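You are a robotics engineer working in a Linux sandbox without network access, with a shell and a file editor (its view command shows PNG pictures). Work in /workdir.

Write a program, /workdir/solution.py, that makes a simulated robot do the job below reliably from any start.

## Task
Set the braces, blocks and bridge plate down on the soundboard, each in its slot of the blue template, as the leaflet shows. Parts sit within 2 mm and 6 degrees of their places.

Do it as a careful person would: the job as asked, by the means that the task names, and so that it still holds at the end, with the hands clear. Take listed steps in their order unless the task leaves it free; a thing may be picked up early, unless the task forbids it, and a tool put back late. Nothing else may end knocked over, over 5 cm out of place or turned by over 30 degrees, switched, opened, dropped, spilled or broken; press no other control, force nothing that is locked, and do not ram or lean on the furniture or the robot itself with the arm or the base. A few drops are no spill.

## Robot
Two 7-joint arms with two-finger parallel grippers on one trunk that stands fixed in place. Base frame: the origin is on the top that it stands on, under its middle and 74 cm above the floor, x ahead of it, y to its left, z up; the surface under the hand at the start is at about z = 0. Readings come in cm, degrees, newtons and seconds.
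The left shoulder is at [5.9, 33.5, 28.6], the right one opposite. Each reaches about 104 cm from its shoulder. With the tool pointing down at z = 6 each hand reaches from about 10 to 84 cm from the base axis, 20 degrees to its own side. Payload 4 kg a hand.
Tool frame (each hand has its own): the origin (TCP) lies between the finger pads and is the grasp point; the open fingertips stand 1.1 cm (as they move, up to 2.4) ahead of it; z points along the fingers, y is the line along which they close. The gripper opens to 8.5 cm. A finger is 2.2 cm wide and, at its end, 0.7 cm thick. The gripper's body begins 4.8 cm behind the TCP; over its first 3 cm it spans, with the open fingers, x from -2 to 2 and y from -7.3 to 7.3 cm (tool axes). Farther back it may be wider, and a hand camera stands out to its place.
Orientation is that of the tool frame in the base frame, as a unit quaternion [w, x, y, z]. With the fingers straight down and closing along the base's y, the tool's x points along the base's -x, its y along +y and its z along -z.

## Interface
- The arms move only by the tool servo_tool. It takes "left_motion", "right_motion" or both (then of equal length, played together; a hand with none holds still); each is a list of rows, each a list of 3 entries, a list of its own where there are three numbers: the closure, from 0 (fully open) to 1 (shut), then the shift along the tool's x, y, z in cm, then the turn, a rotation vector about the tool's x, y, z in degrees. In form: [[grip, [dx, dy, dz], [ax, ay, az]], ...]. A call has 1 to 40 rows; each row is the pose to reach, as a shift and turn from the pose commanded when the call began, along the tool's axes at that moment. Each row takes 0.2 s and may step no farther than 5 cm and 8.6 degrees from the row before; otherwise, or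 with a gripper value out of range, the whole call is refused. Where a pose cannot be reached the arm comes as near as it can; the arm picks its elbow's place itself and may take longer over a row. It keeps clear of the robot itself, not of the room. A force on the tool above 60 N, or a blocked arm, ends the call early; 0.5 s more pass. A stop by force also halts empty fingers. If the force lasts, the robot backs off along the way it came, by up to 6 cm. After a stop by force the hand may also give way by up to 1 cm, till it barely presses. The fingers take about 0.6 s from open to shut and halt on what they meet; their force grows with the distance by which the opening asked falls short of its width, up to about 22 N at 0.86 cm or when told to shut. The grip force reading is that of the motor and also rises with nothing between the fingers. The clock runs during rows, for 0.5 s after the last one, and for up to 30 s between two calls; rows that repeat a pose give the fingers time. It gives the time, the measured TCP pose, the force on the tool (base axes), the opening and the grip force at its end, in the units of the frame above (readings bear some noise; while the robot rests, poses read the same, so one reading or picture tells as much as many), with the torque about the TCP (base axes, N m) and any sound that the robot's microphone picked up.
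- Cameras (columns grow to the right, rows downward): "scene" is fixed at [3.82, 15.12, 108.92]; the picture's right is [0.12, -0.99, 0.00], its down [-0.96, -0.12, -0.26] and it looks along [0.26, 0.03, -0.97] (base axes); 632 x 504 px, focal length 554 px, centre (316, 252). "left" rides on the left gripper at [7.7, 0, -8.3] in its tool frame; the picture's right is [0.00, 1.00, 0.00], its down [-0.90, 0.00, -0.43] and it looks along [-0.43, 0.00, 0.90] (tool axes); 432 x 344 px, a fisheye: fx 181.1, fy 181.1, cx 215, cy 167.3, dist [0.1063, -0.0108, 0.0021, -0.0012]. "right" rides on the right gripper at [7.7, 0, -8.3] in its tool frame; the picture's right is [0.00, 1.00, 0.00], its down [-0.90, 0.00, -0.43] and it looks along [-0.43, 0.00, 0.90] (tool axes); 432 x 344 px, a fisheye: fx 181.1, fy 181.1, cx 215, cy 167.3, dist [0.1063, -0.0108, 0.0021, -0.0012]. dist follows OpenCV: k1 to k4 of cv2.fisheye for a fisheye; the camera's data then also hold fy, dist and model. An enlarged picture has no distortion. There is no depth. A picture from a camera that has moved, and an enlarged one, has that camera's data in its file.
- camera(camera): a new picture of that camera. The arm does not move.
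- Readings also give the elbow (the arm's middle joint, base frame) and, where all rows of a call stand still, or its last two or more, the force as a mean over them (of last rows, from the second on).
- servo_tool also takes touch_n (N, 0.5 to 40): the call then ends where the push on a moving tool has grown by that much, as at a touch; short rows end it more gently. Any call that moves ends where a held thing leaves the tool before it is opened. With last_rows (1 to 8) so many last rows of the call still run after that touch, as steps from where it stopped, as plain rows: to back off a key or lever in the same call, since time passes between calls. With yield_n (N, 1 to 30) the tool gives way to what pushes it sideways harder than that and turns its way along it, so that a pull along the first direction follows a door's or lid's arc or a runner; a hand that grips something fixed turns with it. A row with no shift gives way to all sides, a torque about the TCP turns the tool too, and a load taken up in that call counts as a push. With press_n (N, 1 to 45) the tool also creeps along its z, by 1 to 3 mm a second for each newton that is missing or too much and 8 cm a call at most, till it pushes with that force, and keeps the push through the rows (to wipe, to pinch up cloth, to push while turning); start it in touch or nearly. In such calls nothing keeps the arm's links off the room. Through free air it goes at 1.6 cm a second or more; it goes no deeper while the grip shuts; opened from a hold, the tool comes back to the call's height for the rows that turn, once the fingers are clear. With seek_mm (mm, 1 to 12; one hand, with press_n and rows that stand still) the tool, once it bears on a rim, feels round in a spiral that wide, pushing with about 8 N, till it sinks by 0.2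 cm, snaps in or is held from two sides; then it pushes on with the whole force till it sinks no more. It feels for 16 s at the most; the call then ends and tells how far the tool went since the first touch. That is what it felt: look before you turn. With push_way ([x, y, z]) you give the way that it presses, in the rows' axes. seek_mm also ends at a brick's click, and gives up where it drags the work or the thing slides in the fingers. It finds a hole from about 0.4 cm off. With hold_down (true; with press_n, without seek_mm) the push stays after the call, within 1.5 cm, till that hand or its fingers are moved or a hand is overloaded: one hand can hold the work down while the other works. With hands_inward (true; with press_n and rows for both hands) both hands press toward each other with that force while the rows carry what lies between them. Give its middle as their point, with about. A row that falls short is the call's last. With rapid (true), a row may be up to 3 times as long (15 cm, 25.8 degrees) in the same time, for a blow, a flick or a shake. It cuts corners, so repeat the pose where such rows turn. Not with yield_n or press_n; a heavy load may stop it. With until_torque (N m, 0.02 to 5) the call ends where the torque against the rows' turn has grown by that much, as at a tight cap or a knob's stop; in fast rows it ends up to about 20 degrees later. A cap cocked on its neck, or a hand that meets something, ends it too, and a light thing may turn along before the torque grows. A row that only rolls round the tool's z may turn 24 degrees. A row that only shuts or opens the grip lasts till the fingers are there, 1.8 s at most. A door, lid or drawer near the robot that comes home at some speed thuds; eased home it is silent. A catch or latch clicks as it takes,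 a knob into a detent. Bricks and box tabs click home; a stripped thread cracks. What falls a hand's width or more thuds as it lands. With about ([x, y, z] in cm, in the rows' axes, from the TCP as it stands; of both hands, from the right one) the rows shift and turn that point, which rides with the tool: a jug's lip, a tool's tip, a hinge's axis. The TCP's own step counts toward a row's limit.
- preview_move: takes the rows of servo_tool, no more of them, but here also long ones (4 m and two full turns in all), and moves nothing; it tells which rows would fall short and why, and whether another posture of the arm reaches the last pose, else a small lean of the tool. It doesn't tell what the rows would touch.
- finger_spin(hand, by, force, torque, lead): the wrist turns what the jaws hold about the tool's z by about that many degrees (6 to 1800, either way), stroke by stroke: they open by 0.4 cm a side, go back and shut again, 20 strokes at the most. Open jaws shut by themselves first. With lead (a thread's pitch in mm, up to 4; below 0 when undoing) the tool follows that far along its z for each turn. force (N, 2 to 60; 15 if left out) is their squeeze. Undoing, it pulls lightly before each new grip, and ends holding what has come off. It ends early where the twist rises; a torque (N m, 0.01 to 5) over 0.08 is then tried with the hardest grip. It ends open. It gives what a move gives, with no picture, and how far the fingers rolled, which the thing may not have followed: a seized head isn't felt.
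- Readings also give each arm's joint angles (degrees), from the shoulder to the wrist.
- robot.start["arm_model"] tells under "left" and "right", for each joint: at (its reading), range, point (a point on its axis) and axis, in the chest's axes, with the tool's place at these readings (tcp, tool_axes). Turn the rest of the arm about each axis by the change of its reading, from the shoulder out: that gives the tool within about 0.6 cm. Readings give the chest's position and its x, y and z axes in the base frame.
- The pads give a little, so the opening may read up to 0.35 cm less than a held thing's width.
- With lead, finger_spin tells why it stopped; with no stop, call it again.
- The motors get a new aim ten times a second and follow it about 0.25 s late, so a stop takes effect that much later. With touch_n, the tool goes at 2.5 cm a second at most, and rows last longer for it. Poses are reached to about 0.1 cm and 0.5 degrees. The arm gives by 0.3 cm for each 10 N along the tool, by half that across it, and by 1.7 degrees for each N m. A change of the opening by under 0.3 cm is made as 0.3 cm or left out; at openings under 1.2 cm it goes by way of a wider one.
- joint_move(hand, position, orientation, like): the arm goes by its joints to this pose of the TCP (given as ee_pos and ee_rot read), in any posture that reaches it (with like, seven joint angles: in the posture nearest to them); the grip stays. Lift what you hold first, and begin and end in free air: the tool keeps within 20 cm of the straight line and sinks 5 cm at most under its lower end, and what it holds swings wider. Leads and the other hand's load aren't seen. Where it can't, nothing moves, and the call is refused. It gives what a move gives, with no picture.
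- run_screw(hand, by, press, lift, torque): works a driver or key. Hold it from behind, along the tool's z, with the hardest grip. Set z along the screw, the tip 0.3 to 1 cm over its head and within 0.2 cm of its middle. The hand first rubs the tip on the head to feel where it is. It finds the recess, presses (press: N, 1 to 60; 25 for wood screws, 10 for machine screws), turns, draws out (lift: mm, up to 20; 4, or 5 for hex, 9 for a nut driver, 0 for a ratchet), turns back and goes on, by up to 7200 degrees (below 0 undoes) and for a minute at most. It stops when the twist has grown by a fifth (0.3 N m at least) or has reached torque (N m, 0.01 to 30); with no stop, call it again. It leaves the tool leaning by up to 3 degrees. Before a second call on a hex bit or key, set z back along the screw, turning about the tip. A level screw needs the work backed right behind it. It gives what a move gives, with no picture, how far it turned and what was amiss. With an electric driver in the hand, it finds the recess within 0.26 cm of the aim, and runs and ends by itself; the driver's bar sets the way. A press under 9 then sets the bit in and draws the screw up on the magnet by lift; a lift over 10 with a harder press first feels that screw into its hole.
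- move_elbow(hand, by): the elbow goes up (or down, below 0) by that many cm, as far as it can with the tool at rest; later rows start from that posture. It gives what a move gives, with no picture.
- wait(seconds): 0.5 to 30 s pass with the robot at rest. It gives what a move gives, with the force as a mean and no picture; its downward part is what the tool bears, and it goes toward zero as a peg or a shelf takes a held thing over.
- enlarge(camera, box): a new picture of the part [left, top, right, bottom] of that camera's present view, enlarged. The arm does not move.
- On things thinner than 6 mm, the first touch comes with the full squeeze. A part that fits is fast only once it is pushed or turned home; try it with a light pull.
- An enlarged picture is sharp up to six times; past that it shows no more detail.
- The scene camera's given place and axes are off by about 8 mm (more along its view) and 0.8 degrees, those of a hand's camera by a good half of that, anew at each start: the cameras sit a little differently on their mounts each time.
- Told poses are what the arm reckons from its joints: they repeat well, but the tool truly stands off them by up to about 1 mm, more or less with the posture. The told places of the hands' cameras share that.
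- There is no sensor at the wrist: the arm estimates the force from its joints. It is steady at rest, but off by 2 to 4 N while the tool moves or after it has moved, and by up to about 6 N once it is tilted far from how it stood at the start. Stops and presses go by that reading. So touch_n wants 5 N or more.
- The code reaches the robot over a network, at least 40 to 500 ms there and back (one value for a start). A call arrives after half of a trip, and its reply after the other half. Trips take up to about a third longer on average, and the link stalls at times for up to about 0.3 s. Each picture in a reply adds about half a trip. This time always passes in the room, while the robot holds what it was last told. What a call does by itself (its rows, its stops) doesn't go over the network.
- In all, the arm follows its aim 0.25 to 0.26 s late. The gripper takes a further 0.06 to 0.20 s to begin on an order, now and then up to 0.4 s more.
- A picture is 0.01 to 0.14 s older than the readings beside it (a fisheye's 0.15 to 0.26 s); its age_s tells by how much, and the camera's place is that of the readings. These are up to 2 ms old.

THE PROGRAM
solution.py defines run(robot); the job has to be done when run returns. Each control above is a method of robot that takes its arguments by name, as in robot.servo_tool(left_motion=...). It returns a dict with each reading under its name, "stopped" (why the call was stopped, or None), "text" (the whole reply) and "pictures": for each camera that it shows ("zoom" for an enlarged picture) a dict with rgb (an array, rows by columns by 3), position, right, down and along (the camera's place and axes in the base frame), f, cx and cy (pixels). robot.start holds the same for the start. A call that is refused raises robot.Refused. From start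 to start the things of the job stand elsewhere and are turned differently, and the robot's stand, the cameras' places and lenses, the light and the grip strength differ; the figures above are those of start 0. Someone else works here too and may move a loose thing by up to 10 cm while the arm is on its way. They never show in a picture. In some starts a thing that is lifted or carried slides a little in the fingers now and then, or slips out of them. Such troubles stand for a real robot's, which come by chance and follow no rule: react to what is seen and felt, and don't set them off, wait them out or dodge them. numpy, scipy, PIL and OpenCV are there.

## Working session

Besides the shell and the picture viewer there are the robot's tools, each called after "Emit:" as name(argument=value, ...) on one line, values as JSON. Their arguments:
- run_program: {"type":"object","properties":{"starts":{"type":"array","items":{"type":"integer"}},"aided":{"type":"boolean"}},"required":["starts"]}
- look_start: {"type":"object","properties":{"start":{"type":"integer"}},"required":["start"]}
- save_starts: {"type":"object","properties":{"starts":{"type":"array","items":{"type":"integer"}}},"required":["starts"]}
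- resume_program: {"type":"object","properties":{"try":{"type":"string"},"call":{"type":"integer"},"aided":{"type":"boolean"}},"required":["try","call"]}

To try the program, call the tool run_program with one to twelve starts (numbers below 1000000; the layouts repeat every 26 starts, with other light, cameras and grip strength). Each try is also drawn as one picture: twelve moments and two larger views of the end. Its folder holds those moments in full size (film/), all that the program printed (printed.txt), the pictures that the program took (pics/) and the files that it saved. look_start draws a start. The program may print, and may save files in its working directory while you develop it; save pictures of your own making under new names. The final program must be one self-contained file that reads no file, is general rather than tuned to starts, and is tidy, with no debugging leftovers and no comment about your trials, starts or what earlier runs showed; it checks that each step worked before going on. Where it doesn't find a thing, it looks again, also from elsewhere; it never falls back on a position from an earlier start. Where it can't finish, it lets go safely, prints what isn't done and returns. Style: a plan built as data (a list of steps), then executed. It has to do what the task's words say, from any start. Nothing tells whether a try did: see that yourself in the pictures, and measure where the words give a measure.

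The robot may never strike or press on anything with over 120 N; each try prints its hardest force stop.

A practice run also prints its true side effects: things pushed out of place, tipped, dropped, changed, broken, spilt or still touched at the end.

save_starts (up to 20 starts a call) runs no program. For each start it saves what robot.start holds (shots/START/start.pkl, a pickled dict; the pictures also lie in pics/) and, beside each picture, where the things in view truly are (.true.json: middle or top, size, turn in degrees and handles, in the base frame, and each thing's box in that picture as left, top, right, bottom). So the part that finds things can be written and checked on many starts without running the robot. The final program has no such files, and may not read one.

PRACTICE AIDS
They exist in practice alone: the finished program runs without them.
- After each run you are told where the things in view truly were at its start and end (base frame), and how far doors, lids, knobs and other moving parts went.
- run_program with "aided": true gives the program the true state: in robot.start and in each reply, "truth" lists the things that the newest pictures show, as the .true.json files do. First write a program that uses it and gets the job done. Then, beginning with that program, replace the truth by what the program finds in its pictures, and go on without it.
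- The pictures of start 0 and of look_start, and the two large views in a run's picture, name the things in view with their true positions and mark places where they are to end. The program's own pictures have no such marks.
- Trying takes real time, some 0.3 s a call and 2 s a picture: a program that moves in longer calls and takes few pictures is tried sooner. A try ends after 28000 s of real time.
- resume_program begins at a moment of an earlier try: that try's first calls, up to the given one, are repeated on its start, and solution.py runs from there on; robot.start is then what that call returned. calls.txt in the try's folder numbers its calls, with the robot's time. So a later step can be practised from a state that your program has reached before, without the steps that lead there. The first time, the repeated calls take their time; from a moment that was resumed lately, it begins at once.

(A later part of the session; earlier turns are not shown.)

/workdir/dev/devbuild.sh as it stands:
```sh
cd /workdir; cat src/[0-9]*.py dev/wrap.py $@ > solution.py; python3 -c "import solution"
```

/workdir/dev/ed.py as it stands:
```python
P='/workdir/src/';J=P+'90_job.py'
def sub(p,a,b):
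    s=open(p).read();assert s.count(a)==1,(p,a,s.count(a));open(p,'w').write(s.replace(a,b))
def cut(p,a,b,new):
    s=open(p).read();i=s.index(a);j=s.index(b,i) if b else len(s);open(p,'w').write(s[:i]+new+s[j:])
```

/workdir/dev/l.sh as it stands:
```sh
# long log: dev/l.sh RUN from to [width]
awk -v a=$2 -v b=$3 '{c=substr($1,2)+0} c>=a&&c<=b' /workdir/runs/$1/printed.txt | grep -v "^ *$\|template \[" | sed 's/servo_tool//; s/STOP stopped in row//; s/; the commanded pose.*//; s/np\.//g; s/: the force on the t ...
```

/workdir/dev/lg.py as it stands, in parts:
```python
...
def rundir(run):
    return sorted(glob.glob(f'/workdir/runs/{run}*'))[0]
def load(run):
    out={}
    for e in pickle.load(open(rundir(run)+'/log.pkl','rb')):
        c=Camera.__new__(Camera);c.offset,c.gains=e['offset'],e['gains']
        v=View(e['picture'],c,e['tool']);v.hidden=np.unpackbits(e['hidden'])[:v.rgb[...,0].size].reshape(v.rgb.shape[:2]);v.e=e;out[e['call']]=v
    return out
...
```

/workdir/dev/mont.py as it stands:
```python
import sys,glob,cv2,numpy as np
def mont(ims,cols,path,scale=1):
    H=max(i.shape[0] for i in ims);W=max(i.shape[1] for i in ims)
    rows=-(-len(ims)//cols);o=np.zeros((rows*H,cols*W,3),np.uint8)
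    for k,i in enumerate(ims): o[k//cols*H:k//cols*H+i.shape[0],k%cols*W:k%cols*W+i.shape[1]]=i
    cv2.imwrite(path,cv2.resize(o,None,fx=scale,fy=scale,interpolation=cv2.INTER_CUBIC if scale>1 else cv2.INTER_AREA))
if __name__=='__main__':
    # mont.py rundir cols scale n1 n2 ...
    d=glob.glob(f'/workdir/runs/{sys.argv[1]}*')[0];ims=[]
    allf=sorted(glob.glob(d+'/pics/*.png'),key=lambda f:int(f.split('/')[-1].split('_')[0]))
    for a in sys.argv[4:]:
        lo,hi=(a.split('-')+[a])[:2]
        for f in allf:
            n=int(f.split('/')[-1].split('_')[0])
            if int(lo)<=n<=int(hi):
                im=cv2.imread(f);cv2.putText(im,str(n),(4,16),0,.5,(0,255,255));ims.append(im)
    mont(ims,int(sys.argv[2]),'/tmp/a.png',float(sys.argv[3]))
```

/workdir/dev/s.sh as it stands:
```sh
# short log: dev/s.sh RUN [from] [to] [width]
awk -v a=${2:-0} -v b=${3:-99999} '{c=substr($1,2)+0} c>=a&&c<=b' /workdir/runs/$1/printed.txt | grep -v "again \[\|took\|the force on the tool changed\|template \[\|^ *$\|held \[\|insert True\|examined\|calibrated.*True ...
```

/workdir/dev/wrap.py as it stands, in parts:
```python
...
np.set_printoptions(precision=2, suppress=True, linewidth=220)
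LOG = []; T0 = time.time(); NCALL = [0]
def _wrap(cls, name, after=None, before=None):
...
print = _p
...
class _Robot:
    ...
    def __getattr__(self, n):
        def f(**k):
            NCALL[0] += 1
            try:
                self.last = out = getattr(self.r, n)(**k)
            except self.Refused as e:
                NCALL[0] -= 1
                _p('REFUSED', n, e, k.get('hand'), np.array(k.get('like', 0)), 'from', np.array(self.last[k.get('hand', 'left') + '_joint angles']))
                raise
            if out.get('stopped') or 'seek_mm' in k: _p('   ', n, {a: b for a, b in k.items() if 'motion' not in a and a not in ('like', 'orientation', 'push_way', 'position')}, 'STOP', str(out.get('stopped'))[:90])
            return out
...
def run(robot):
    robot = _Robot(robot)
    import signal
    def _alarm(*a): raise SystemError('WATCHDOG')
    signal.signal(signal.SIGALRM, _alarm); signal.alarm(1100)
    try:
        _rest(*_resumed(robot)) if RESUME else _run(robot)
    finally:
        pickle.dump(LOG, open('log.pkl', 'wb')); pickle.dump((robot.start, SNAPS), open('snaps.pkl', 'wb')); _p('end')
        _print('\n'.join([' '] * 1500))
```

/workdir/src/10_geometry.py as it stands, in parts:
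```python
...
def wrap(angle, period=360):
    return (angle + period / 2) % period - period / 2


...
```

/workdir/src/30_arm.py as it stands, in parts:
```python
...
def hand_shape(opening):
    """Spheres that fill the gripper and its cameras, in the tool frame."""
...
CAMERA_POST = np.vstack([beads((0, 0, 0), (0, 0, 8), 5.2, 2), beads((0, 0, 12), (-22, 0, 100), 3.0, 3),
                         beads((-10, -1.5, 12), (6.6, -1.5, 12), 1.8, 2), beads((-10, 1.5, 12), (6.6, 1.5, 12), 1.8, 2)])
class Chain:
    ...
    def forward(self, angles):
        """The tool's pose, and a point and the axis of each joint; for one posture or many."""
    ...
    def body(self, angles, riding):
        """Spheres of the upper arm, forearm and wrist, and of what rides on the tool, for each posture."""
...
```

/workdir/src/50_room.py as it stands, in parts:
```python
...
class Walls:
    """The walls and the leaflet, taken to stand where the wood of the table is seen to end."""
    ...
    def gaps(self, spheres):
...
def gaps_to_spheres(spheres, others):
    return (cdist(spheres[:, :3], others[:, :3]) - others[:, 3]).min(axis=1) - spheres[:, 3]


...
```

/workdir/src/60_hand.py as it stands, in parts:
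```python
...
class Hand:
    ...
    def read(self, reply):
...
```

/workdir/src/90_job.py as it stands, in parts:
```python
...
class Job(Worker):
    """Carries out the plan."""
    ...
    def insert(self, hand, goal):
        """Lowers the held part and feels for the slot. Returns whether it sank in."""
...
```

Emit:
run_program(starts=[10,11,12,13,14,16], aided=true)

```text
start 10: the program ran to its end; ended at 946 s after 493 calls; force stops 0; side effects: none; picture: runs/026_start10/film.png
truly, at the start (base frame, cm): wide cross brace middle [39.7, 27.0, 0.8], turned 0.0 degrees; slim cross brace middle [40.4, 9.6, 0.8], turned 179.0 degrees; transverse bar middle [43.8, 20.7, 0.9], turned -9.0 degrees; long tone bar middle [45.8, 14.5, 0.7], turned 9.0 degrees; short tone bar middle [13.3, 10.9, 0.7], turned -15.0 degrees; short brace middle [30.3, 34.3, 0.7], turned 52.0 degrees; short brace middle [4.9, 7.4, 0.7], turned -105.0 degrees; short brace middle [51.9, 5.5, 0.7], turned 128.0 degrees; short brace middle [29.4, 16.1, 0.7], turned 115.0 degrees; short brace middle [31.1, 22.6, 0.7], turned 152.0 degrees; short brace middle [30.4, 39.3, 0.7], turned 128.0 degrees; neck block middle [13.6, 27.4, 2.5], turned 121.0 degrees; tail block middle [22.2, 22.1, 2.5], turned 47.0 degrees; bridge plate middle [40.9, 33.5, 1.1], turned -99.0 degrees; plate rest middle [40.9, 33.5, 0.4], turned -99.0 degrees; leaflet middle [64.1, 2.3, 13.3], turned -90.0 degrees
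truly, at the end (base frame, cm): wide cross brace middle [34.1, -9.6, 2.2], turned -45.0 degrees; slim cross brace middle [37.3, -9.6, 2.2], turned -135.0 degrees; transverse bar middle [43.6, 19.7, 0.5], turned -10.0 degrees; long tone bar middle [36.2, -1.5, 2.2], turned 11.0 degrees; short tone bar middle [34.4, 1.4, 2.2], turned 12.0 degrees; short brace middle [29.7, -9.1, 2.1], turned -135.0 degrees; short brace middle [44.4, -6.4, 2.1], turned 135.0 degrees; short brace middle [39.9, -19.3, 2.1], turned 90.0 degrees; short brace middle [31.5, -19.3, 2.1], turned 90.0 degrees; short brace middle [41.7, -9.2, 2.1], turned 135.0 degrees; short brace middle [27.0, -6.5, 2.1], turned 45.0 degrees; neck block middle [13.6, 27.4, 2.5], turned 121.0 degrees; tail block middle [22.2, 22.1, 2.5], turned 47.0 degrees; bridge plate middle [35.7, -5.8, 1.7], turned -90.0 degrees

start 11: the program ran to its end; ended at 802 s after 544 calls; force stops 0; side effects: none; picture: runs/026_start11/film.png
truly, at the start (base frame, cm): wide cross brace middle [45.8, 27.3, 0.8], turned 177.0 degrees; slim cross brace middle [39.2, 23.5, 0.8], turned -1.0 degrees; transverse bar middle [43.4, 20.5, 0.9], turned -2.0 degrees; long tone bar middle [46.4, 14.9, 0.7], turned -10.0 degrees; short tone bar middle [45.2, 36.9, 0.7], turned 3.0 degrees; short brace middle [23.0, 24.9, 0.7], turned -10.0 degrees; short brace middle [30.0, 29.2, 0.7], turned 19.0 degrees; short brace middle [31.9, 10.3, 0.7], turned 174.0 degrees; short brace middle [52.2, 33.7, 0.7], turned -23.0 degrees; short brace middle [32.2, 33.1, 0.7], turned -45.0 degrees; short brace middle [17.7, 34.4, 0.7], turned -169.0 degrees; neck block middle [24.1, 35.6, 2.5], turned 0.0 degrees; tail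 block middle [31.6, 16.2, 2.5], turned -34.0 degrees; bridge plate middle [42.6, 32.5, 1.1], turned -84.0 degrees; leaflet middle [64.1, 2.3, 13.3], turned -90.0 degrees
truly, at the end (base frame, cm): wide cross brace middle [34.1, -9.6, 2.2], turned -45.0 degrees; slim cross brace middle [37.3, -9.7, 2.2], turned -135.0 degrees; transverse bar middle [35.7, -22.1, 2.3], turned 0.0 degrees; long tone bar middle [36.2, -1.5, 2.2], turned 12.0 degrees; short tone bar middle [34.4, 1.3, 2.2], turned 12.0 degrees; short brace middle [31.5, -19.3, 2.1], turned 90.0 degrees; short brace middle [41.7, -9.2, 2.1], turned 135.0 degrees; short brace middle [39.9, -19.3, 2.1], turned 90.0 degrees; short brace middle [44.4, -6.5, 2.1], turned -46.0 degrees; short brace middle [29.7, -9.2, 2.1], turned -135.0 degrees; short brace middle [27.0, -6.5, 2.1], turned -135.0 degrees; neck block middle [35.7, -25.3, 4.0], turned 90.0 degrees; tail block middle [35.7, 4.6, 4.0], turned -90.0 degrees; bridge plate middle [35.7, -5.8, 1.7], turned -90.0 degrees

start 12: the program ran to its end; ended at 818 s after 547 calls; force stops 0; side effects: none; picture: runs/026_start12/film.png
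truly, at the start (base frame, cm): wide cross brace middle [37.4, 26.1, 0.8], turned -6.0 degrees; slim cross brace middle [45.5, 38.2, 0.8], turned 7.0 degrees; transverse bar middle [40.5, 20.3, 0.9], turned 4.0 degrees; long tone bar middle [46.0, 16.6, 0.7], turned 5.0 degrees; short tone bar middle [14.4, 20.6, 0.7], turned -58.0 degrees; short brace middle [21.4, 28.2, 0.7], turned -119.0 degrees; short brace middle [31.3, 33.8, 0.7], turned -85.0 degrees; short brace middle [51.8, 7.0, 0.7], turned -72.0 degrees; short brace middle [30.8, 10.1, 0.7], turned -128.0 degrees; short brace middle [17.7, 11.8, 0.7], turned -34.0 degrees; short brace middle [46.9, 13.3, 0.7], turned 0.0 degrees; neck block middle [16.6, 36.0, 2.5], turned -141.0 degrees; tail block middle [25.9, 37.9, 2.5], turned -131.0 degrees; bridge plate middle [41.9, 31.8, 1.1], turned -83.0 degrees; leaflet middle [64.5, 4.2, 13.3], turned -90.0 degrees
truly, at the end (base frame, cm): wide cross brace middle [34.1, -9.6, 2.2], turned -45.0 degrees; slim cross brace middle [37.3, -9.6, 2.2], turned -135.0 degrees; transverse bar middle [35.7, -22.1, 2.3], turned 0.0 degrees; long tone bar middle [36.2, -1.5, 2.2], turned 11.0 degrees; short tone bar middle [34.5, 1.3, 2.2], turned -168.0 degrees; short brace middle [29.7, -9.2, 2.1], turned -135.0 degrees; short brace middle [27.0, -6.5, 2.1], turned -135.0 degrees; short brace middle [39.8, -19.3, 2.1], turned -90.0 degrees; short brace middle [31.6, -19.2, 2.1], turned -90.0 degrees; short brace middle [44.4, -6.5, 2.1], turned 135.0 degrees; short brace middle [41.7, -9.2, 2.1], turned -45.0 degrees; neck block middle [35.7, -25.3, 4.0], turned -90.0 degrees; tail block middle [35.7, 4.6, 4.0], turned 90.0 degrees; bridge plate middle [35.7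, -5.8, 1.7], turned -90.0 degrees

start 13: the program ran to its end; ended at 1023 s after 622 calls; force stops 0; side effects: none; picture: runs/026_start13/film.png
truly, at the start (base frame, cm): wide cross brace middle [17.2, 40.1, 0.8], turned 2.0 degrees; slim cross brace middle [39.9, 22.7, 0.8], turned 0.0 degrees; transverse bar middle [41.6, 18.1, 0.9], turned 1.0 degrees; long tone bar middle [41.5, 15.0, 0.7], turned 0.0 degrees; short tone bar middle [11.5, 14.7, 0.7], turned -7.0 degrees; short brace middle [27.4, 26.5, 0.7], turned -29.0 degrees; short brace middle [41.6, 37.0, 0.7], turned 33.0 degrees; short brace middle [43.6, 12.7, 0.7], turned -2.0 degrees; short brace middle [41.1, 27.6, 0.7], turned -127.0 degrees; short brace middle [33.0, 25.4, 0.7], turned -171.0 degrees; short brace middle [22.2, 19.3, 0.7], turned 84.0 degrees; neck block middle [17.3, 33.5, 2.5], turned -107.0 degrees; tail block middle [27.4, 17.1, 2.5], turned -138.0 degrees; bridge plate middle [50.5, 34.5, 1.1], turned -114.0 degrees; leaflet middle [64.1, 2.3, 13.3], turned -90.0 degrees; plate rest middle [50.5, 34.5, 0.4], turned -114.0 degrees
truly, at the end (base frame, cm): wide cross brace middle [34.1, -9.6, 2.2], turned -45.0 degrees; slim cross brace middle [37.3, -9.6, 2.2], turned -135.0 degrees; transverse bar middle [35.7, -22.1, 2.3], turned 0.0 degrees; long tone bar middle [36.2, -1.5, 2.2], turned 11.0 degrees; short tone bar middle [34.4, 1.3, 2.2], turned 11.0 degrees; short brace middle [29.7, -9.2, 2.1], turned -135.0 degrees; short brace middle [27.1, -6.4, 2.1], turned -135.0 degrees; short brace middle [39.8, -19.2, 2.1], turned -90.0 degrees; short brace middle [44.4, -6.5, 2.1], turned 135.0 degrees; short brace middle [41.7, -9.2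, 2.1], turned 135.0 degrees; short brace middle [31.5, -19.2, 2.1], turned 90.0 degrees; neck block middle [35.7, -25.3, 4.0], turned -90.0 degrees; tail block middle [35.7, 4.6, 4.0], turned -90.0 degrees; bridge plate middle [35.7, -5.8, 1.7], turned -90.0 degrees

start 14: the program ran to its end; ended at 964 s after 538 calls; force stops 0; side effects: none; picture: runs/026_start14/film.png
truly, at the start (base frame, cm): wide cross brace middle [17.1, 30.4, 0.8], turned -84.0 degrees; slim cross brace middle [35.4, 35.7, 0.8], turned 175.0 degrees; transverse bar middle [44.6, 32.3, 0.9], turned 0.0 degrees; long tone bar middle [45.4, 22.1, 0.7], turned -2.0 degrees; short tone bar middle [26.1, 19.6, 0.7], turned -4.0 degrees; short brace middle [52.0, 13.0, 0.7], turned 73.0 degrees; short brace middle [29.1, 51.2, 0.7], turned -75.0 degrees; short brace middle [41.5, 19.5, 0.7], turned 8.0 degrees; short brace middle [50.9, 47.5, 0.7], turned -86.0 degrees; short brace middle [24.7, 40.9, 0.7], turned 81.0 degrees; short brace middle [36.1, 46.3, 0.7], turned -47.0 degrees; neck block middle [33.2, 24.9, 2.5], turned -12.0 degrees; tail block middle [27.6, 25.2, 2.5], turned -128.0 degrees; bridge plate middle [45.6, 42.1, 1.1], turned -95.0 degrees; plate rest middle [45.6, 42.1, 0.4], turned -95.0 degrees; leaflet middle [64.5, 9.4, 13.3], turned -88.0 degrees
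truly, at the end (base frame, cm): wide cross brace middle [34.1, 0.4, 2.2], turned -45.0 degrees; slim cross brace middle [37.3, 0.3, 2.2], turned -135.0 degrees; transverse bar middle [35.7, -12.1, 2.3], turned 0.0 degrees; long tone bar middle [36.2, 8.6, 2.2], turned 11.0 degrees; short tone bar middle [34.4, 11.3, 2.2], turned 12.0 degrees; short brace middle [39.9, -9.3, 2.1], turned 90.0 degrees; short brace middle [29.7, 0.8, 2.1], turned -135.0 degrees; short brace middle [31.5, -9.2, 2.1], turned 90.0 degrees; short brace middle [27.0, 3.5, 2.1], turned -135.0 degrees; short brace middle [41.7, 0.9, 2.1], turned 135.0 degrees; short brace middle [44.4, 3.5, 2.1], turned -45.0 degrees; neck block middle [35.7, -15.3, 4.0], turned -90.0 degrees; tail block middle [35.7, 14.7, 4.0], turned 90.0 degrees; bridge plate middle [35.7, 4.2, 1.7], turned -90.0 degrees

start 16: the program ran to its end; ended at 578 s after 318 calls; force stops 0; side effects: none; picture: runs/026_start16/film.png
truly, at the start (base frame, cm): wide cross brace middle [39.4, 26.3, 0.8], turned 3.0 degrees; slim cross brace middle [38.4, 22.8, 0.8], turned -3.0 degrees; transverse bar middle [42.7, 18.9, 0.9], turned -4.0 degrees; long tone bar middle [44.4, 14.9, 0.7], turned 1.0 degrees; short tone bar middle [23.2, 30.3, 0.7], turned -85.0 degrees; short brace middle [13.1, 15.1, 0.7], turned 78.0 degrees; short brace middle [41.6, 38.6, 0.7], turned -73.0 degrees; short brace middle [14.4, 26.7, 0.7], turned -49.0 degrees; short brace middle [21.2, 19.5, 0.7], turned -14.0 degrees; short brace middle [14.1, 0.5, 0.7], turned 112.0 degrees; short brace middle [18.4, 3.8, 0.7], turned -144.0 degrees; neck block middle [4.3, 19.8, 2.5], turned 56.0 degrees; tail block middle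 [34.1, 11.9, 2.5], turned 77.0 degrees; bridge plate middle [39.8, 32.0, 1.1], turned -101.0 degrees; leaflet middle [63.6, 6.1, 13.3], turned -91.0 degrees; plate rest middle [39.8, 32.0, 0.4], turned -101.0 degrees
truly, at the end (base frame, cm): wide cross brace middle [39.4, 26.3, 0.8], turned 3.0 degrees; slim cross brace middle [38.4, 22.8, 0.8], turned -3.0 degrees; transverse bar middle [42.7, 18.9, 0.9], turned -4.0 degrees; long tone bar middle [44.4, 14.9, 0.7], turned 1.0 degrees; short tone bar middle [23.2, 30.3, 0.7], turned -85.0 degrees; short brace middle [31.6, -19.3, 2.1], turned -90.0 degrees; short brace middle [29.7, -9.2, 2.1], turned -135.0 degrees; short brace middle [44.4, -6.5, 2.1], turned 135.0 degrees; short brace middle [41.7, -9.2, 2.1], turned 135.0 degrees; short brace middle [39.9, -19.3, 2.1], turned -90.0 degrees; short brace middle [34.9, -18.4, 1.5], turned -74.0 degrees; neck block middle [4.3, 19.8, 2.5], turned 56.0 degrees; tail block middle [34.1, 11.9, 2.5], turned 77.0 degrees; bridge plate middle [35.6, -5.8, 1.7], turned -90.0 degrees
```

```bash
cd /workdir; for s in 10 11 12 13 14 16; do echo "== $s"; sh dev/s.sh 026_start$s 0 9999 110 | grep -v "overview [^-]*$\|seated? \[None\]\| end$" | uniq -f2 | head -24; done
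```

```text
== 10
[227 133s]      {'press_n': 6, 'seek_mm': 2} STOP None
[358 215s] set down slim cross brace [23. 15.  0.] 0.0
[488 298s]      {}  5 (left hand): the held thing left the tool
[488 298s] Trouble: the transverse bar slipped out of the fingers.
[491 300s]    discovered transverse bar FALLEN1 [43.51 19.65  0.  ] -10.5 0.89
[491 300s] Trouble: there is no way to take the transverse bar.
[493 306s] Not done: transverse bar, tail block, neck block
== 11
[197 107s]      {'press_n': 6, 'seek_mm': 2} STOP None
[274 147s] Trouble: the wide cross brace does not look as it did.
[277 148s]    discovered wide cross brace [45.8  27.26  0.  ] 177.4 0.92
[430 226s] Trouble: the transverse bar is not where it was.
[434 228s]    discovered transverse bar [43.24 11.01  0.  ] 175.6 0.85
[544 284s] All parts sit in their slots.
== 12
[301 146s] Trouble: the wide cross brace does not look as it did.
[304 147s]    discovered wide cross brace [45.46 38.19  0.  ] -172.3 0.87
[326 159s] set down slim cross brace [35. 12.  0.] 0.0
[539 277s]    overview ?++++-?+++++?+
[547 283s] All parts sit in their slots.
== 13
[303 158s] Trouble: the fingers met something at the wide cross brace.
[316 167s]    discovered wide cross brace [17.1  39.96  0.  ] -178.5 0.86
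[337 186s] set down wide cross brace [26. 27.  0.] 30.0
[341 189s]      {}  3 (left hand): the arm was blocked (upper arm on something outside); the co
[342 190s]      {'touch_n': 5}  5 (left hand): the arm was blocked (upper arm on something outside); the co
[552 303s] REFUSED joint_move it found no way there; nothing moved right [ 80.27  60.93   0.    41.    -0.    
[573 330s] set down neck block [26. 12.  0.] 180.0
[620 363s] All parts sit in their slots.
== 14
[127 76s] Trouble: there is no room for the fingers at the short brace.
[538 305s] All parts sit in their slots.
== 16
[100 56s]     joint_move {'hand': 'left'} STOP stopped (left hand): the held thing left the tool
[100 56s] Trouble: the short brace slipped out of the fingers.
[111 64s]    discovered short brace FALLEN1 [ 34.94 -18.35   1.2 ] 106.0 0.93
[197 115s]      {'press_n': 6, 'seek_mm': 2} STOP None
[198 122s]    insert False [ 0.9  1.7 -3.2] mm [1.02 0.12 0.09] deg dz 3.3 [2.  0.7 0.6]
[198 122s] Trouble: the short brace does not go into its slot.
[199 123s] set down short brace [17. -9.  0.] 0.0
[242 147s] REFUSED joint_move it found no way there; nothing moved right [  81.5    49.85    0.     68.09    0
[295 179s]      {}  1 (left hand): the arm was blocked (upper arm on something outside); the co
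[314 189s] Trouble: there is no way to take the short brace.
[316 193s] Not done: short brace, wide cross brace, slim cross brace, long tone bar, short tone bar, transvers
```

```bash
cd /workdir; sh dev/l.sh 026_start13 295 350 170; sed -n '336,346p' runs/026_start13/calls.txt | cut -c1-220; echo; sh dev/l.sh 026_start16 283 300 170;  sed -n '293,299p' runs/026_start16/calls.txt | cut -c1-220; ls runs/026_start13 runs/026_start13/film
```

```text
[295 155s] take wide cross brace [17.14 40.21  0.  ] 2.3 left cost 18.7 lean [-50.  30.] x 6.5 open 1.9
[297 155s]    again [ 1.1 -1.9  0. ] mm [ 0.    0.   -0.07] deg
[301 157s]    again [-0.2  0.1  0. ] mm [0.   0.   0.01] deg
[303 158s]      {'touch_n': 7}  2 (left hand)
[303 158s]    near [17.24 40.03  0.75]
[303 158s] Trouble: the fingers met something at the wide cross brace.
[304 158s] STEP 7 wide cross brace 7
[310 161s]    examined [17.24 40.03] 7 [23.8]
[310 161s]    examined [ 8.73 33.84] 7 [23.8]
[316 167s]    discovered wide cross brace [17.1  39.96  0.  ] -178.5 0.86
[316 167s]    examined [17.24 40.03] 8 []
[322 175s]    again [-0.8 -0.8  0. ] mm [0.   0.   0.02] deg
[322 175s] notch ['slim cross brace [39.87 22.73  0.  ] -0.1', 'wide cross brace [17.18 40.04  0.  ] 1.5']
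[324 180s] take wide cross brace [17.18 40.04  0.  ] 1.5 left cost 12.0 lean [-29.  22.] x 3.6 open 1.6
[326 181s]    again [ 0.3 -1.1  0. ] mm [ 0.    0.   -0.09] deg
[330 183s]    again [-0.2  0.5  0. ] mm [0.   0.   0.02] deg
[337 186s]    took w=0.92
[337 186s] set down wide cross brace [26. 27.  0.] 30.0
[341 189s]      {}  3 (left hand): the arm was blocked (upper arm on something outside); the co
[342 190s]      {'touch_n': 5}  5 (left hand): the arm was blocked (upper arm on something outside); the co
[345 191s] take wide cross brace [26. 27.  0.] 30.0 left cost 1.2 lean [-12.   0.] x 0.1 open 2.3
[347 192s]    again [ 3.8 -1.6  0. ] mm [ 0.    0.   -0.61] deg
336 563.7 s servo_tool
337 565.4 s servo_tool
338 566.9 s joint_move
339 569.5 s joint_move
340 571.5 s joint_move
341 573.4 s servo_tool
342 575.8 s servo_tool
343 576.9 s servo_tool
344 577.9 s servo_tool
345 579.9 s joint_move
346 581.1 s wait

[283 175s] take short brace [41.63 38.63  0.  ] 108.2 left cost 0.0 lean [0. 0.] x -0.0 open 2.0
[285 176s]    again [ 0.4 -0.7  0. ] mm [ 0.    0.   -0.49] deg
[289 177s]    again [0.  0.2 0. ] mm [ 0.    0.   -0.18] deg
[295 179s]      {}  1 (left hand): the arm was blocked (upper arm on something outside); the co
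[299 181s]    took w=0.59
293 542.7 s servo_tool
294 543.6 s servo_tool
295 545.6 s servo_tool
296 546.7 s servo_tool
297 548.0 s servo_tool
298 548.9 s servo_tool
299 550.6 s servo_tool
runs/026_start13:
calls.txt
film
film.png
log.pkl
pics
printed.txt
snaps.pkl
solution.py

runs/026_start13/film:
00_0s.png
01_38s.png
02_78s.png
03_119s.png
04_174s.png
05_238s.png
06_367s.png
07_506s.png
08_657s.png
09_769s.png
10_902s.png
11_1023s.png
```

```bash
cd /workdir; grep -h "blocked" runs/*/printed.txt | cut -c1-200 | head; cat dev/offline.py; python3 - <<'E'
import sys; sys.path.insert(0,'dev')
from lg import *
for run,cs in (('026_start13',(326,330,347,351)),('026_start16',(285,289))):
    V=load(run);first,snaps=pickle.load(open(rundir(run)+'/snaps.pkl','rb'))
    class R:pass
    r=R();r.start=first;job=Job(r);room=job.room;room.template=list(snaps.values())[0]['template'];room.walls=Walls([h.overview for h in job.hands],room.template)
    print(run,[(n.round(2),round(o,1)) for n,o in room.walls.sides])
    for c in cs:
        e=V[c].e;h=job.hands[0];b=h.chain.body(e['angles'],hand_shape(2.0))[0]
        print(c,e['angles'],'elbow',h.chain.forward(e['angles'])[1][3],'wall %.1f'%room.walls.gaps(b[:20]).min(),'fixed %.1f'%gaps_to_spheres(b[:20],CAMERA_POST).min())
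E
```

```text
[341 189s]     servo_tool {} STOP stopped in row 3 (left hand): the arm was blocked (upper arm on something outside); the co
[342 190s]     servo_tool {'touch_n': 5} STOP stopped in row 5 (left hand): the arm was blocked (upper arm on something outside); the co
[295 179s]     servo_tool {} STOP stopped in row 1 (left hand): the arm was blocked (upper arm on something outside); the co
import pickle,sys,time,glob
sys.path.insert(0,'/workdir');sys.path.insert(0,'/workdir/dev')
exec(''.join(open(f).read() for f in sorted(glob.glob('/workdir/src/[0-9]*.py'))))
np.set_printoptions(precision=1,suppress=True,linewidth=220)
TR=pickle.load(open('/workdir/dev/truth.pkl','rb'))
SH={s.shape.name:s.shape for s in PLAN}
class R: pass
def part_of(t):
    sh=SH[t['name']];return Part(standing(sh),flat(*t['centre'][:2],.8*(sh is PLATE),t['yaw']+(90 if sh in(TAIL_BLOCK,NECK_BLOCK,PLATE) and t['size'][0]<t['size'][1] else 0)),True)
def make(s):
    r=R();r.start=pickle.load(open(f'/workdir/shots/{s}/start.pkl','rb'))
    j=Job(r)
    for h in j.hands: h.angles=PARKING.copy();j.able.append(h)
    T=j.room.template
    c={2:(20.7,23.85),4:(35.7,28.85)}.get(s,(35.74,-1.23) if T[1,3]>-6 else (35.74,-11.23))
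    j.room.template=flat(*c,1.85,-90);j.room.walls=Walls([h.overview for h in j.hands],j.room.template)
    j.room.loose=[part_of(t) for t in TR[s] if t['name'] in SH]
    j.room.rests=[shifted(p.frame,(0,0,-.8)) for p in j.room.loose if p.shape is PLATE]
    u=local(j.room.template,TABLE_GRID)
    j.room.bare=(u[...,0]<5)&(u[...,1]>-45)&(TABLE_GRID[...,0]>-5)&(j.room.walls.gaps(np.c_[TABLE_GRID.reshape(-1,3),np.zeros(TABLE_GRID.size//3)]).reshape(u.shape[:2])>0.6)
    return j
def describe(g):
    z=g.tool[:3,2];return f'cost{g.cost:.1f} lean({np.degrees(np.arcsin(z[0])):.0f},{np.degrees(np.arcsin(z[1])):.0f}) x{g.tool[0,3]+2.4*z[0]:.1f} w{g.width:.1f}'
def snap(run,call):
    d=sorted(glob.glob(f'/workdir/runs/{run}*'))[0]
    first,snaps=pickle.load(open(d+'/snaps.pkl','rb'));sn=snaps[max(c for c in snaps if c<=call)]
    r=R();r.start=first;job=Job(r);room=job.room
    for h in job.hands:
        h.camera.offset,h.asked,h.aim=sn['hands'][h.name][:3];h.angles=PARKING.copy()
    room.template,room.rests,room.bare=sn['template'],sn['rests'],sn['bare']
    room.walls=Walls([h.overview for h in job.hands],room.template)
    job.able=[h for h in job.hands if h.name in sn['able']]
    room.loose=[Part(stances_of(SH[n])[k],foot,known) for n,f,k,foot,known in sn['loose']]
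    room.seated={PLAN[k]:Part(standing(PLAN[k].shape),room.template@PLAN[k].seat) for k in sn['seated']}
    return job,PLAN[sn['step']]
026_start13 [(array([ 1., -0.,  0.]), np.float64(73.5)), (array([0., 1., 0.]), np.float64(44.1)), (array([-0., -1., -0.]), np.float64(57.0))]
326 [  9.2  31.1   0.1 132.4  20.3  53.2 158.2] elbow [27.54 30.07 64.61] wall 5.6 fixed 31.0
330 [  9.8  39.3   0.7 133.3  22.7  44.6 154.2] elbow [32.36 29.01 61.14] wall 5.7 fixed 31.8
347 [  5.5  16.9  -0.3 137.5 -11.8  36.  154.4] elbow [18.22 32.37 68.85] wall 4.8 fixed 29.6
351 [  3.5  25.9  -2.8 139.6 -13.7  24.9 157.4] elbow [24.34 32.43 66.45] wall 4.8 fixed 29.9
026_start16 [(array([1., 0., 0.]), np.float64(73.5)), (array([-0.,  1.,  0.]), np.float64(43.5)), (array([ 0., -1.,  0.]), np.float64(55.5))]
285 [-10.2  25.1  -1.3 119.6   0.9  35.1  79.9] elbow [23.46 36.66 66.7 ] wall -0.1 fixed 32.6
289 [-10.4  31.3  -1.4 121.9   1.6  26.7  80. ] elbow [27.4  37.45 64.55] wall -0.2 fixed 33.8
```

View /workdir/runs/026_start16/film.png

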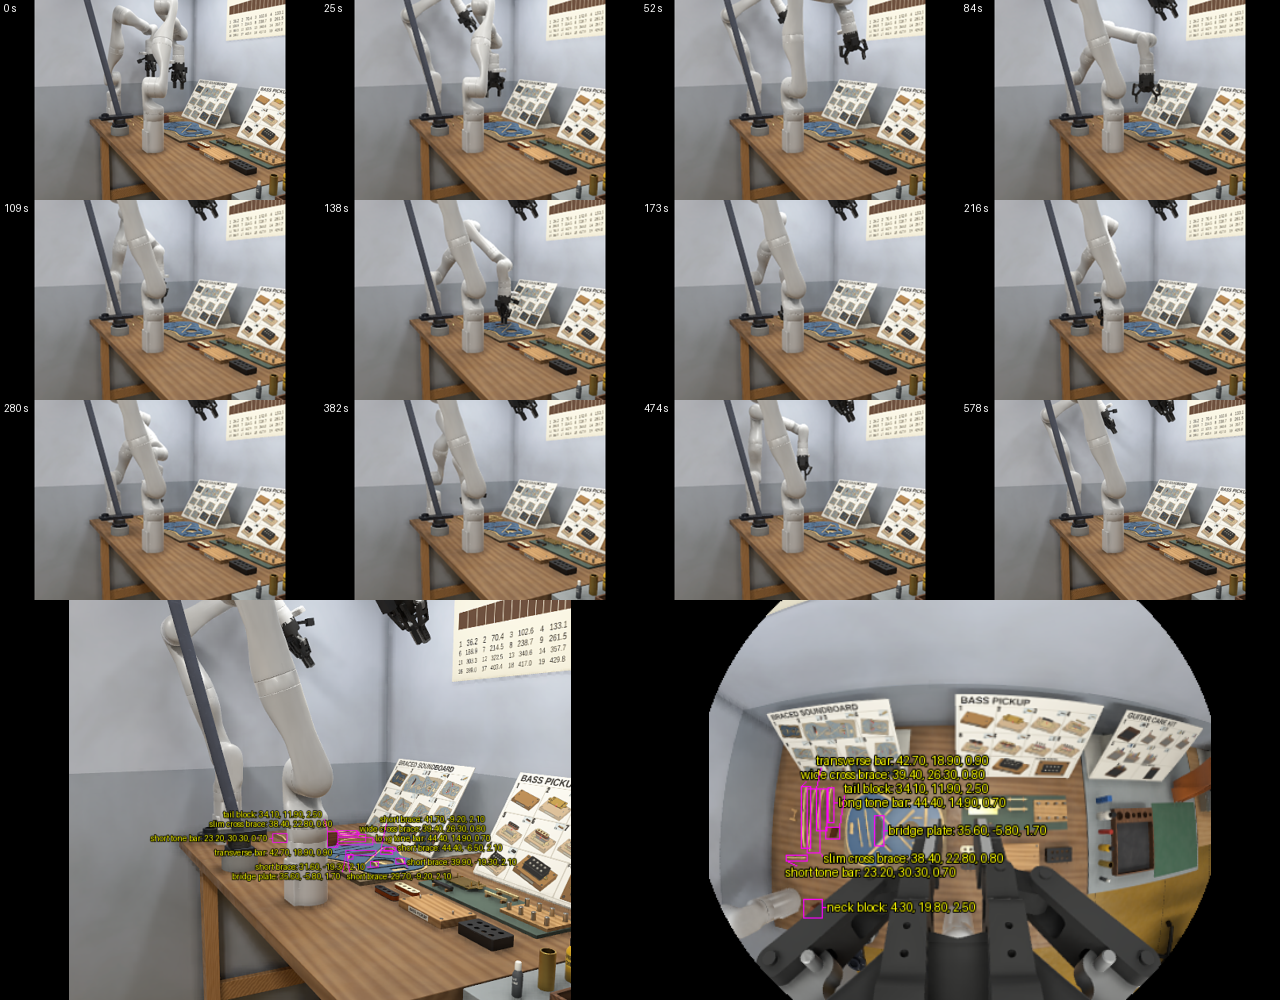

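```bash
cd /workdir; python3 - <<'E'
exec(open('/workdir/dev/ed.py').read())
W='/workdir/dev/wrap.py'
sub(W,'''            if out.get('stopped') or''','''            ANG.append((NCALL[0], n, {a: out.get(a) for a in ('left_joint angles', 'right_joint angles', 'left_elbow', 'right_elbow', 'stopped')}, k.get('like'), k.get('hand')))
            if out.get('stopped') or''')
sub(W,"LOG = [];","LOG = []; ANG = [];")
sub(W,"pickle.dump(LOG, open('log.pkl', 'wb'));","pickle.dump(LOG, open('log.pkl', 'wb')); pickle.dump(ANG, open('ang.pkl', 'wb'));")
E
cat > /tmp/x5.py <<'E'
def _run(robot):
    s=robot.start
    print(np.array(s['left_joint angles']),s['left_elbow'],s['left_ee_pos'])
    R=Rotation.from_quat(np.roll(s['left_ee_rot'],-1)).as_matrix()
    for i in range(5):
        r=robot.servo_tool(left_motion=[[1,(R.T@(0,0,-1.2)).tolist(),[0,0,0]]])
        print(np.array(r['left_joint angles']),r['left_elbow'],r['left_ee_pos'])
        if r['stopped']: break
E
sh dev/devbuild.sh /tmp/x5.py
```

```text
(no output)
```

Emit:
resume_program(try="026_start13", call=340)

```text
start 13: the program ran to its end; ended at 574 s after 2 calls; force stops 0; side effects: br x low is still touched; picture: runs/027_start13/film.png
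truly, at the start (base frame, cm): wide cross brace middle [17.2, 40.1, 0.8], turned 2.0 degrees; slim cross brace middle [39.9, 22.7, 0.8], turned 0.0 degrees; transverse bar middle [41.6, 18.1, 0.9], turned 1.0 degrees; long tone bar middle [41.5, 15.0, 0.7], turned 0.0 degrees; short tone bar middle [11.5, 14.7, 0.7], turned -7.0 degrees; short brace middle [27.4, 26.5, 0.7], turned -29.0 degrees; short brace middle [41.6, 37.0, 0.7], turned 33.0 degrees; short brace middle [43.6, 12.7, 0.7], turned -2.0 degrees; short brace middle [41.1, 27.6, 0.7], turned -127.0 degrees; short brace middle [33.0, 25.4, 0.7], turned -171.0 degrees; short brace middle [22.2, 19.3, 0.7], turned 84.0 degrees; neck block middle [17.3, 33.5, 2.5], turned -107.0 degrees; tail block middle [27.4, 17.1, 2.5], turned -138.0 degrees; bridge plate middle [50.5, 34.5, 1.1], turned -114.0 degrees; leaflet middle [64.1, 2.3, 13.3], turned -90.0 degrees; plate rest middle [50.5, 34.5, 0.4], turned -114.0 degrees
truly, at the end (base frame, cm): wide cross brace middle [26.3, 27.1, 6.2], turned 30.0 degrees; slim cross brace middle [39.9, 22.7, 0.8], turned 0.0 degrees; transverse bar middle [41.6, 18.1, 0.9], turned 1.0 degrees; long tone bar middle [41.5, 15.0, 0.7], turned 0.0 degrees; short tone bar middle [11.5, 14.7, 0.7], turned -7.0 degrees; short brace middle [29.7, -9.2, 2.1], turned -135.0 degrees; short brace middle [27.1, -6.4, 2.1], turned -135.0 degrees; short brace middle [39.8, -19.2, 2.1], turned -90.0 degrees; short brace middle [44.4, -6.5, 2.1], turned 135.0 degrees; short brace middle [41.7, -9.2, 2.1], turned 135.0 degrees; short brace middle [31.5, -19.2, 2.1], turned 90.0 degrees; neck block middle [17.3, 33.5, 2.5], turned -107.0 degrees; tail block middle [27.4, 17.1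, 2.5], turned -138.0 degrees; bridge plate middle [35.7, -5.8, 1.7], turned -90.0 degrees; plate rest middle [50.5, 34.5, 0.4], turned -114.0 degrees; leaflet middle [64.1, 2.3, 13.3], turned -90.0 degrees
```

```bash
cd /workdir; grep -v "^ *$" runs/027_start13/printed.txt | cut -c1-250; python3 - <<'E'
import pickle,numpy as np
s=pickle.load(open('shots/13/start.pkl','rb'));np.set_printoptions(precision=2,suppress=True)
m=s['arm_model']['left'];print(np.array(m['point']),np.array(m['axis']),np.array(m['range']).T)
E
```

```text
[0 159s] [ -8.7  32.5  -3.  119.  -12.9  58.7 165.2] [28.2, 37.01, 64.09] [29.19, 28.92, 10.26]
[1 159s] [ -9.8  34.2  -4.9 119.4 -12.2  56.3 164.4] [29.2, 37.6, 63.4] [29.22, 28.79, 9.05]
[2 160s]     servo_tool {} STOP stopped in row 1 (left hand): the arm was blocked (upper arm on something outside); the co
[2 160s] [ -9.9  34.3  -5.2 119.6 -11.8  55.2 164.4] [29.2, 37.6, 63.4] [29.47, 28.92, 8.71]
[2 160s] end
[[  6.    33.   -12.83]
 [  5.49  33.16   0.  ]
 [  1.38  21.99  17.37]
 [ -1.74  10.19  34.51]
 [ 13.27  24.11  30.56]
 [ 20.72  31.41  28.66]
 [ 20.72  31.39  11.91]] [[ 0.    0.   -1.  ]
 [-0.96  0.29  0.  ]
 [-0.17 -0.54  0.83]
 [-0.61  0.71  0.34]
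 [ 0.7   0.69 -0.18]
 [-0.7   0.71  0.  ]
 [-0.   -0.   -1.  ]] [[-175. -126. -175.    2. -175. -117. -175.]
 [ 175.  126.  175.  145.  175.  117.  175.]]
```

```bash
cd /workdir; grep -n "BOARD\b\|BOARD\[\|on_soundboard\|on_board\|on_blue(\|SOUNDHOLE" src/* | cut -c1-170
```

```text
src/20_model.py:93:BOARD = [(pose((x, 0, -TEMPLATE_TOP)), size) for x, size in
src/20_model.py:107:SOUNDHOLE = np.array([move(flat(5.91, 0, 0, angle), (3.1, 0, 0)) for angle in range(0, 360, 8)])
src/20_model.py:114:             for curve in (OUTLINE, SOUNDHOLE)]
src/20_model.py:138:on_blue = template_map([OUTLINE], [SOUNDHOLE] + [step.rim for step in PLAN])
src/20_model.py:139:on_soundboard = template_map([OUTLINE], [SOUNDHOLE], wider=0.4)
src/20_model.py:140:on_board = template_map([move(BOARD[0][0], rectangle(*BOARD[0][1]))], [])
src/40_vision.py:166:def wood_on_blue(inner, outer):
src/40_vision.py:186:             for curve in [OUTLINE * 1.1, OUTLINE, SOUNDHOLE] + [step.rim for step in PLAN]]
src/45_parts.py:125:    blue = on_blue(top)
src/45_parts.py:126:    spruce = grown(np.uint8((on_soundboard(top) | on_soundboard(low)) & ~blue), 2)
src/45_parts.py:127:    board = grown(view.cover([move(template @ BOARD[0][0], cuboid(*BOARD[0][1]))]), 2) > 0
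src/45_parts.py:207:        chosen &= (on_blue(behind) & on_blue(behind + 0.45 * unit((behind - eye) * (1, 1, 0)))
src/50_room.py:84:        tops = np.where(on_soundboard(spots), TEMPLATE_TOP, BOARD_TOP * on_board(spots))
src/50_room.py:100:        boxes = self.boxes(skip) + [(self.template @ foot, size) for foot, size in BOARD]
src/80_worker.py:153:        room.bare |= table & view.spared(view.hidden, TABLE_GRID) & ~on_board(local(room.template, TABLE_GRID))
src/90_job.py:80:            blue = on_blue(behind) & (gaps_to_spheres(as_spheres(move(room.template, behind)), room.fixed) > 0.3)
```

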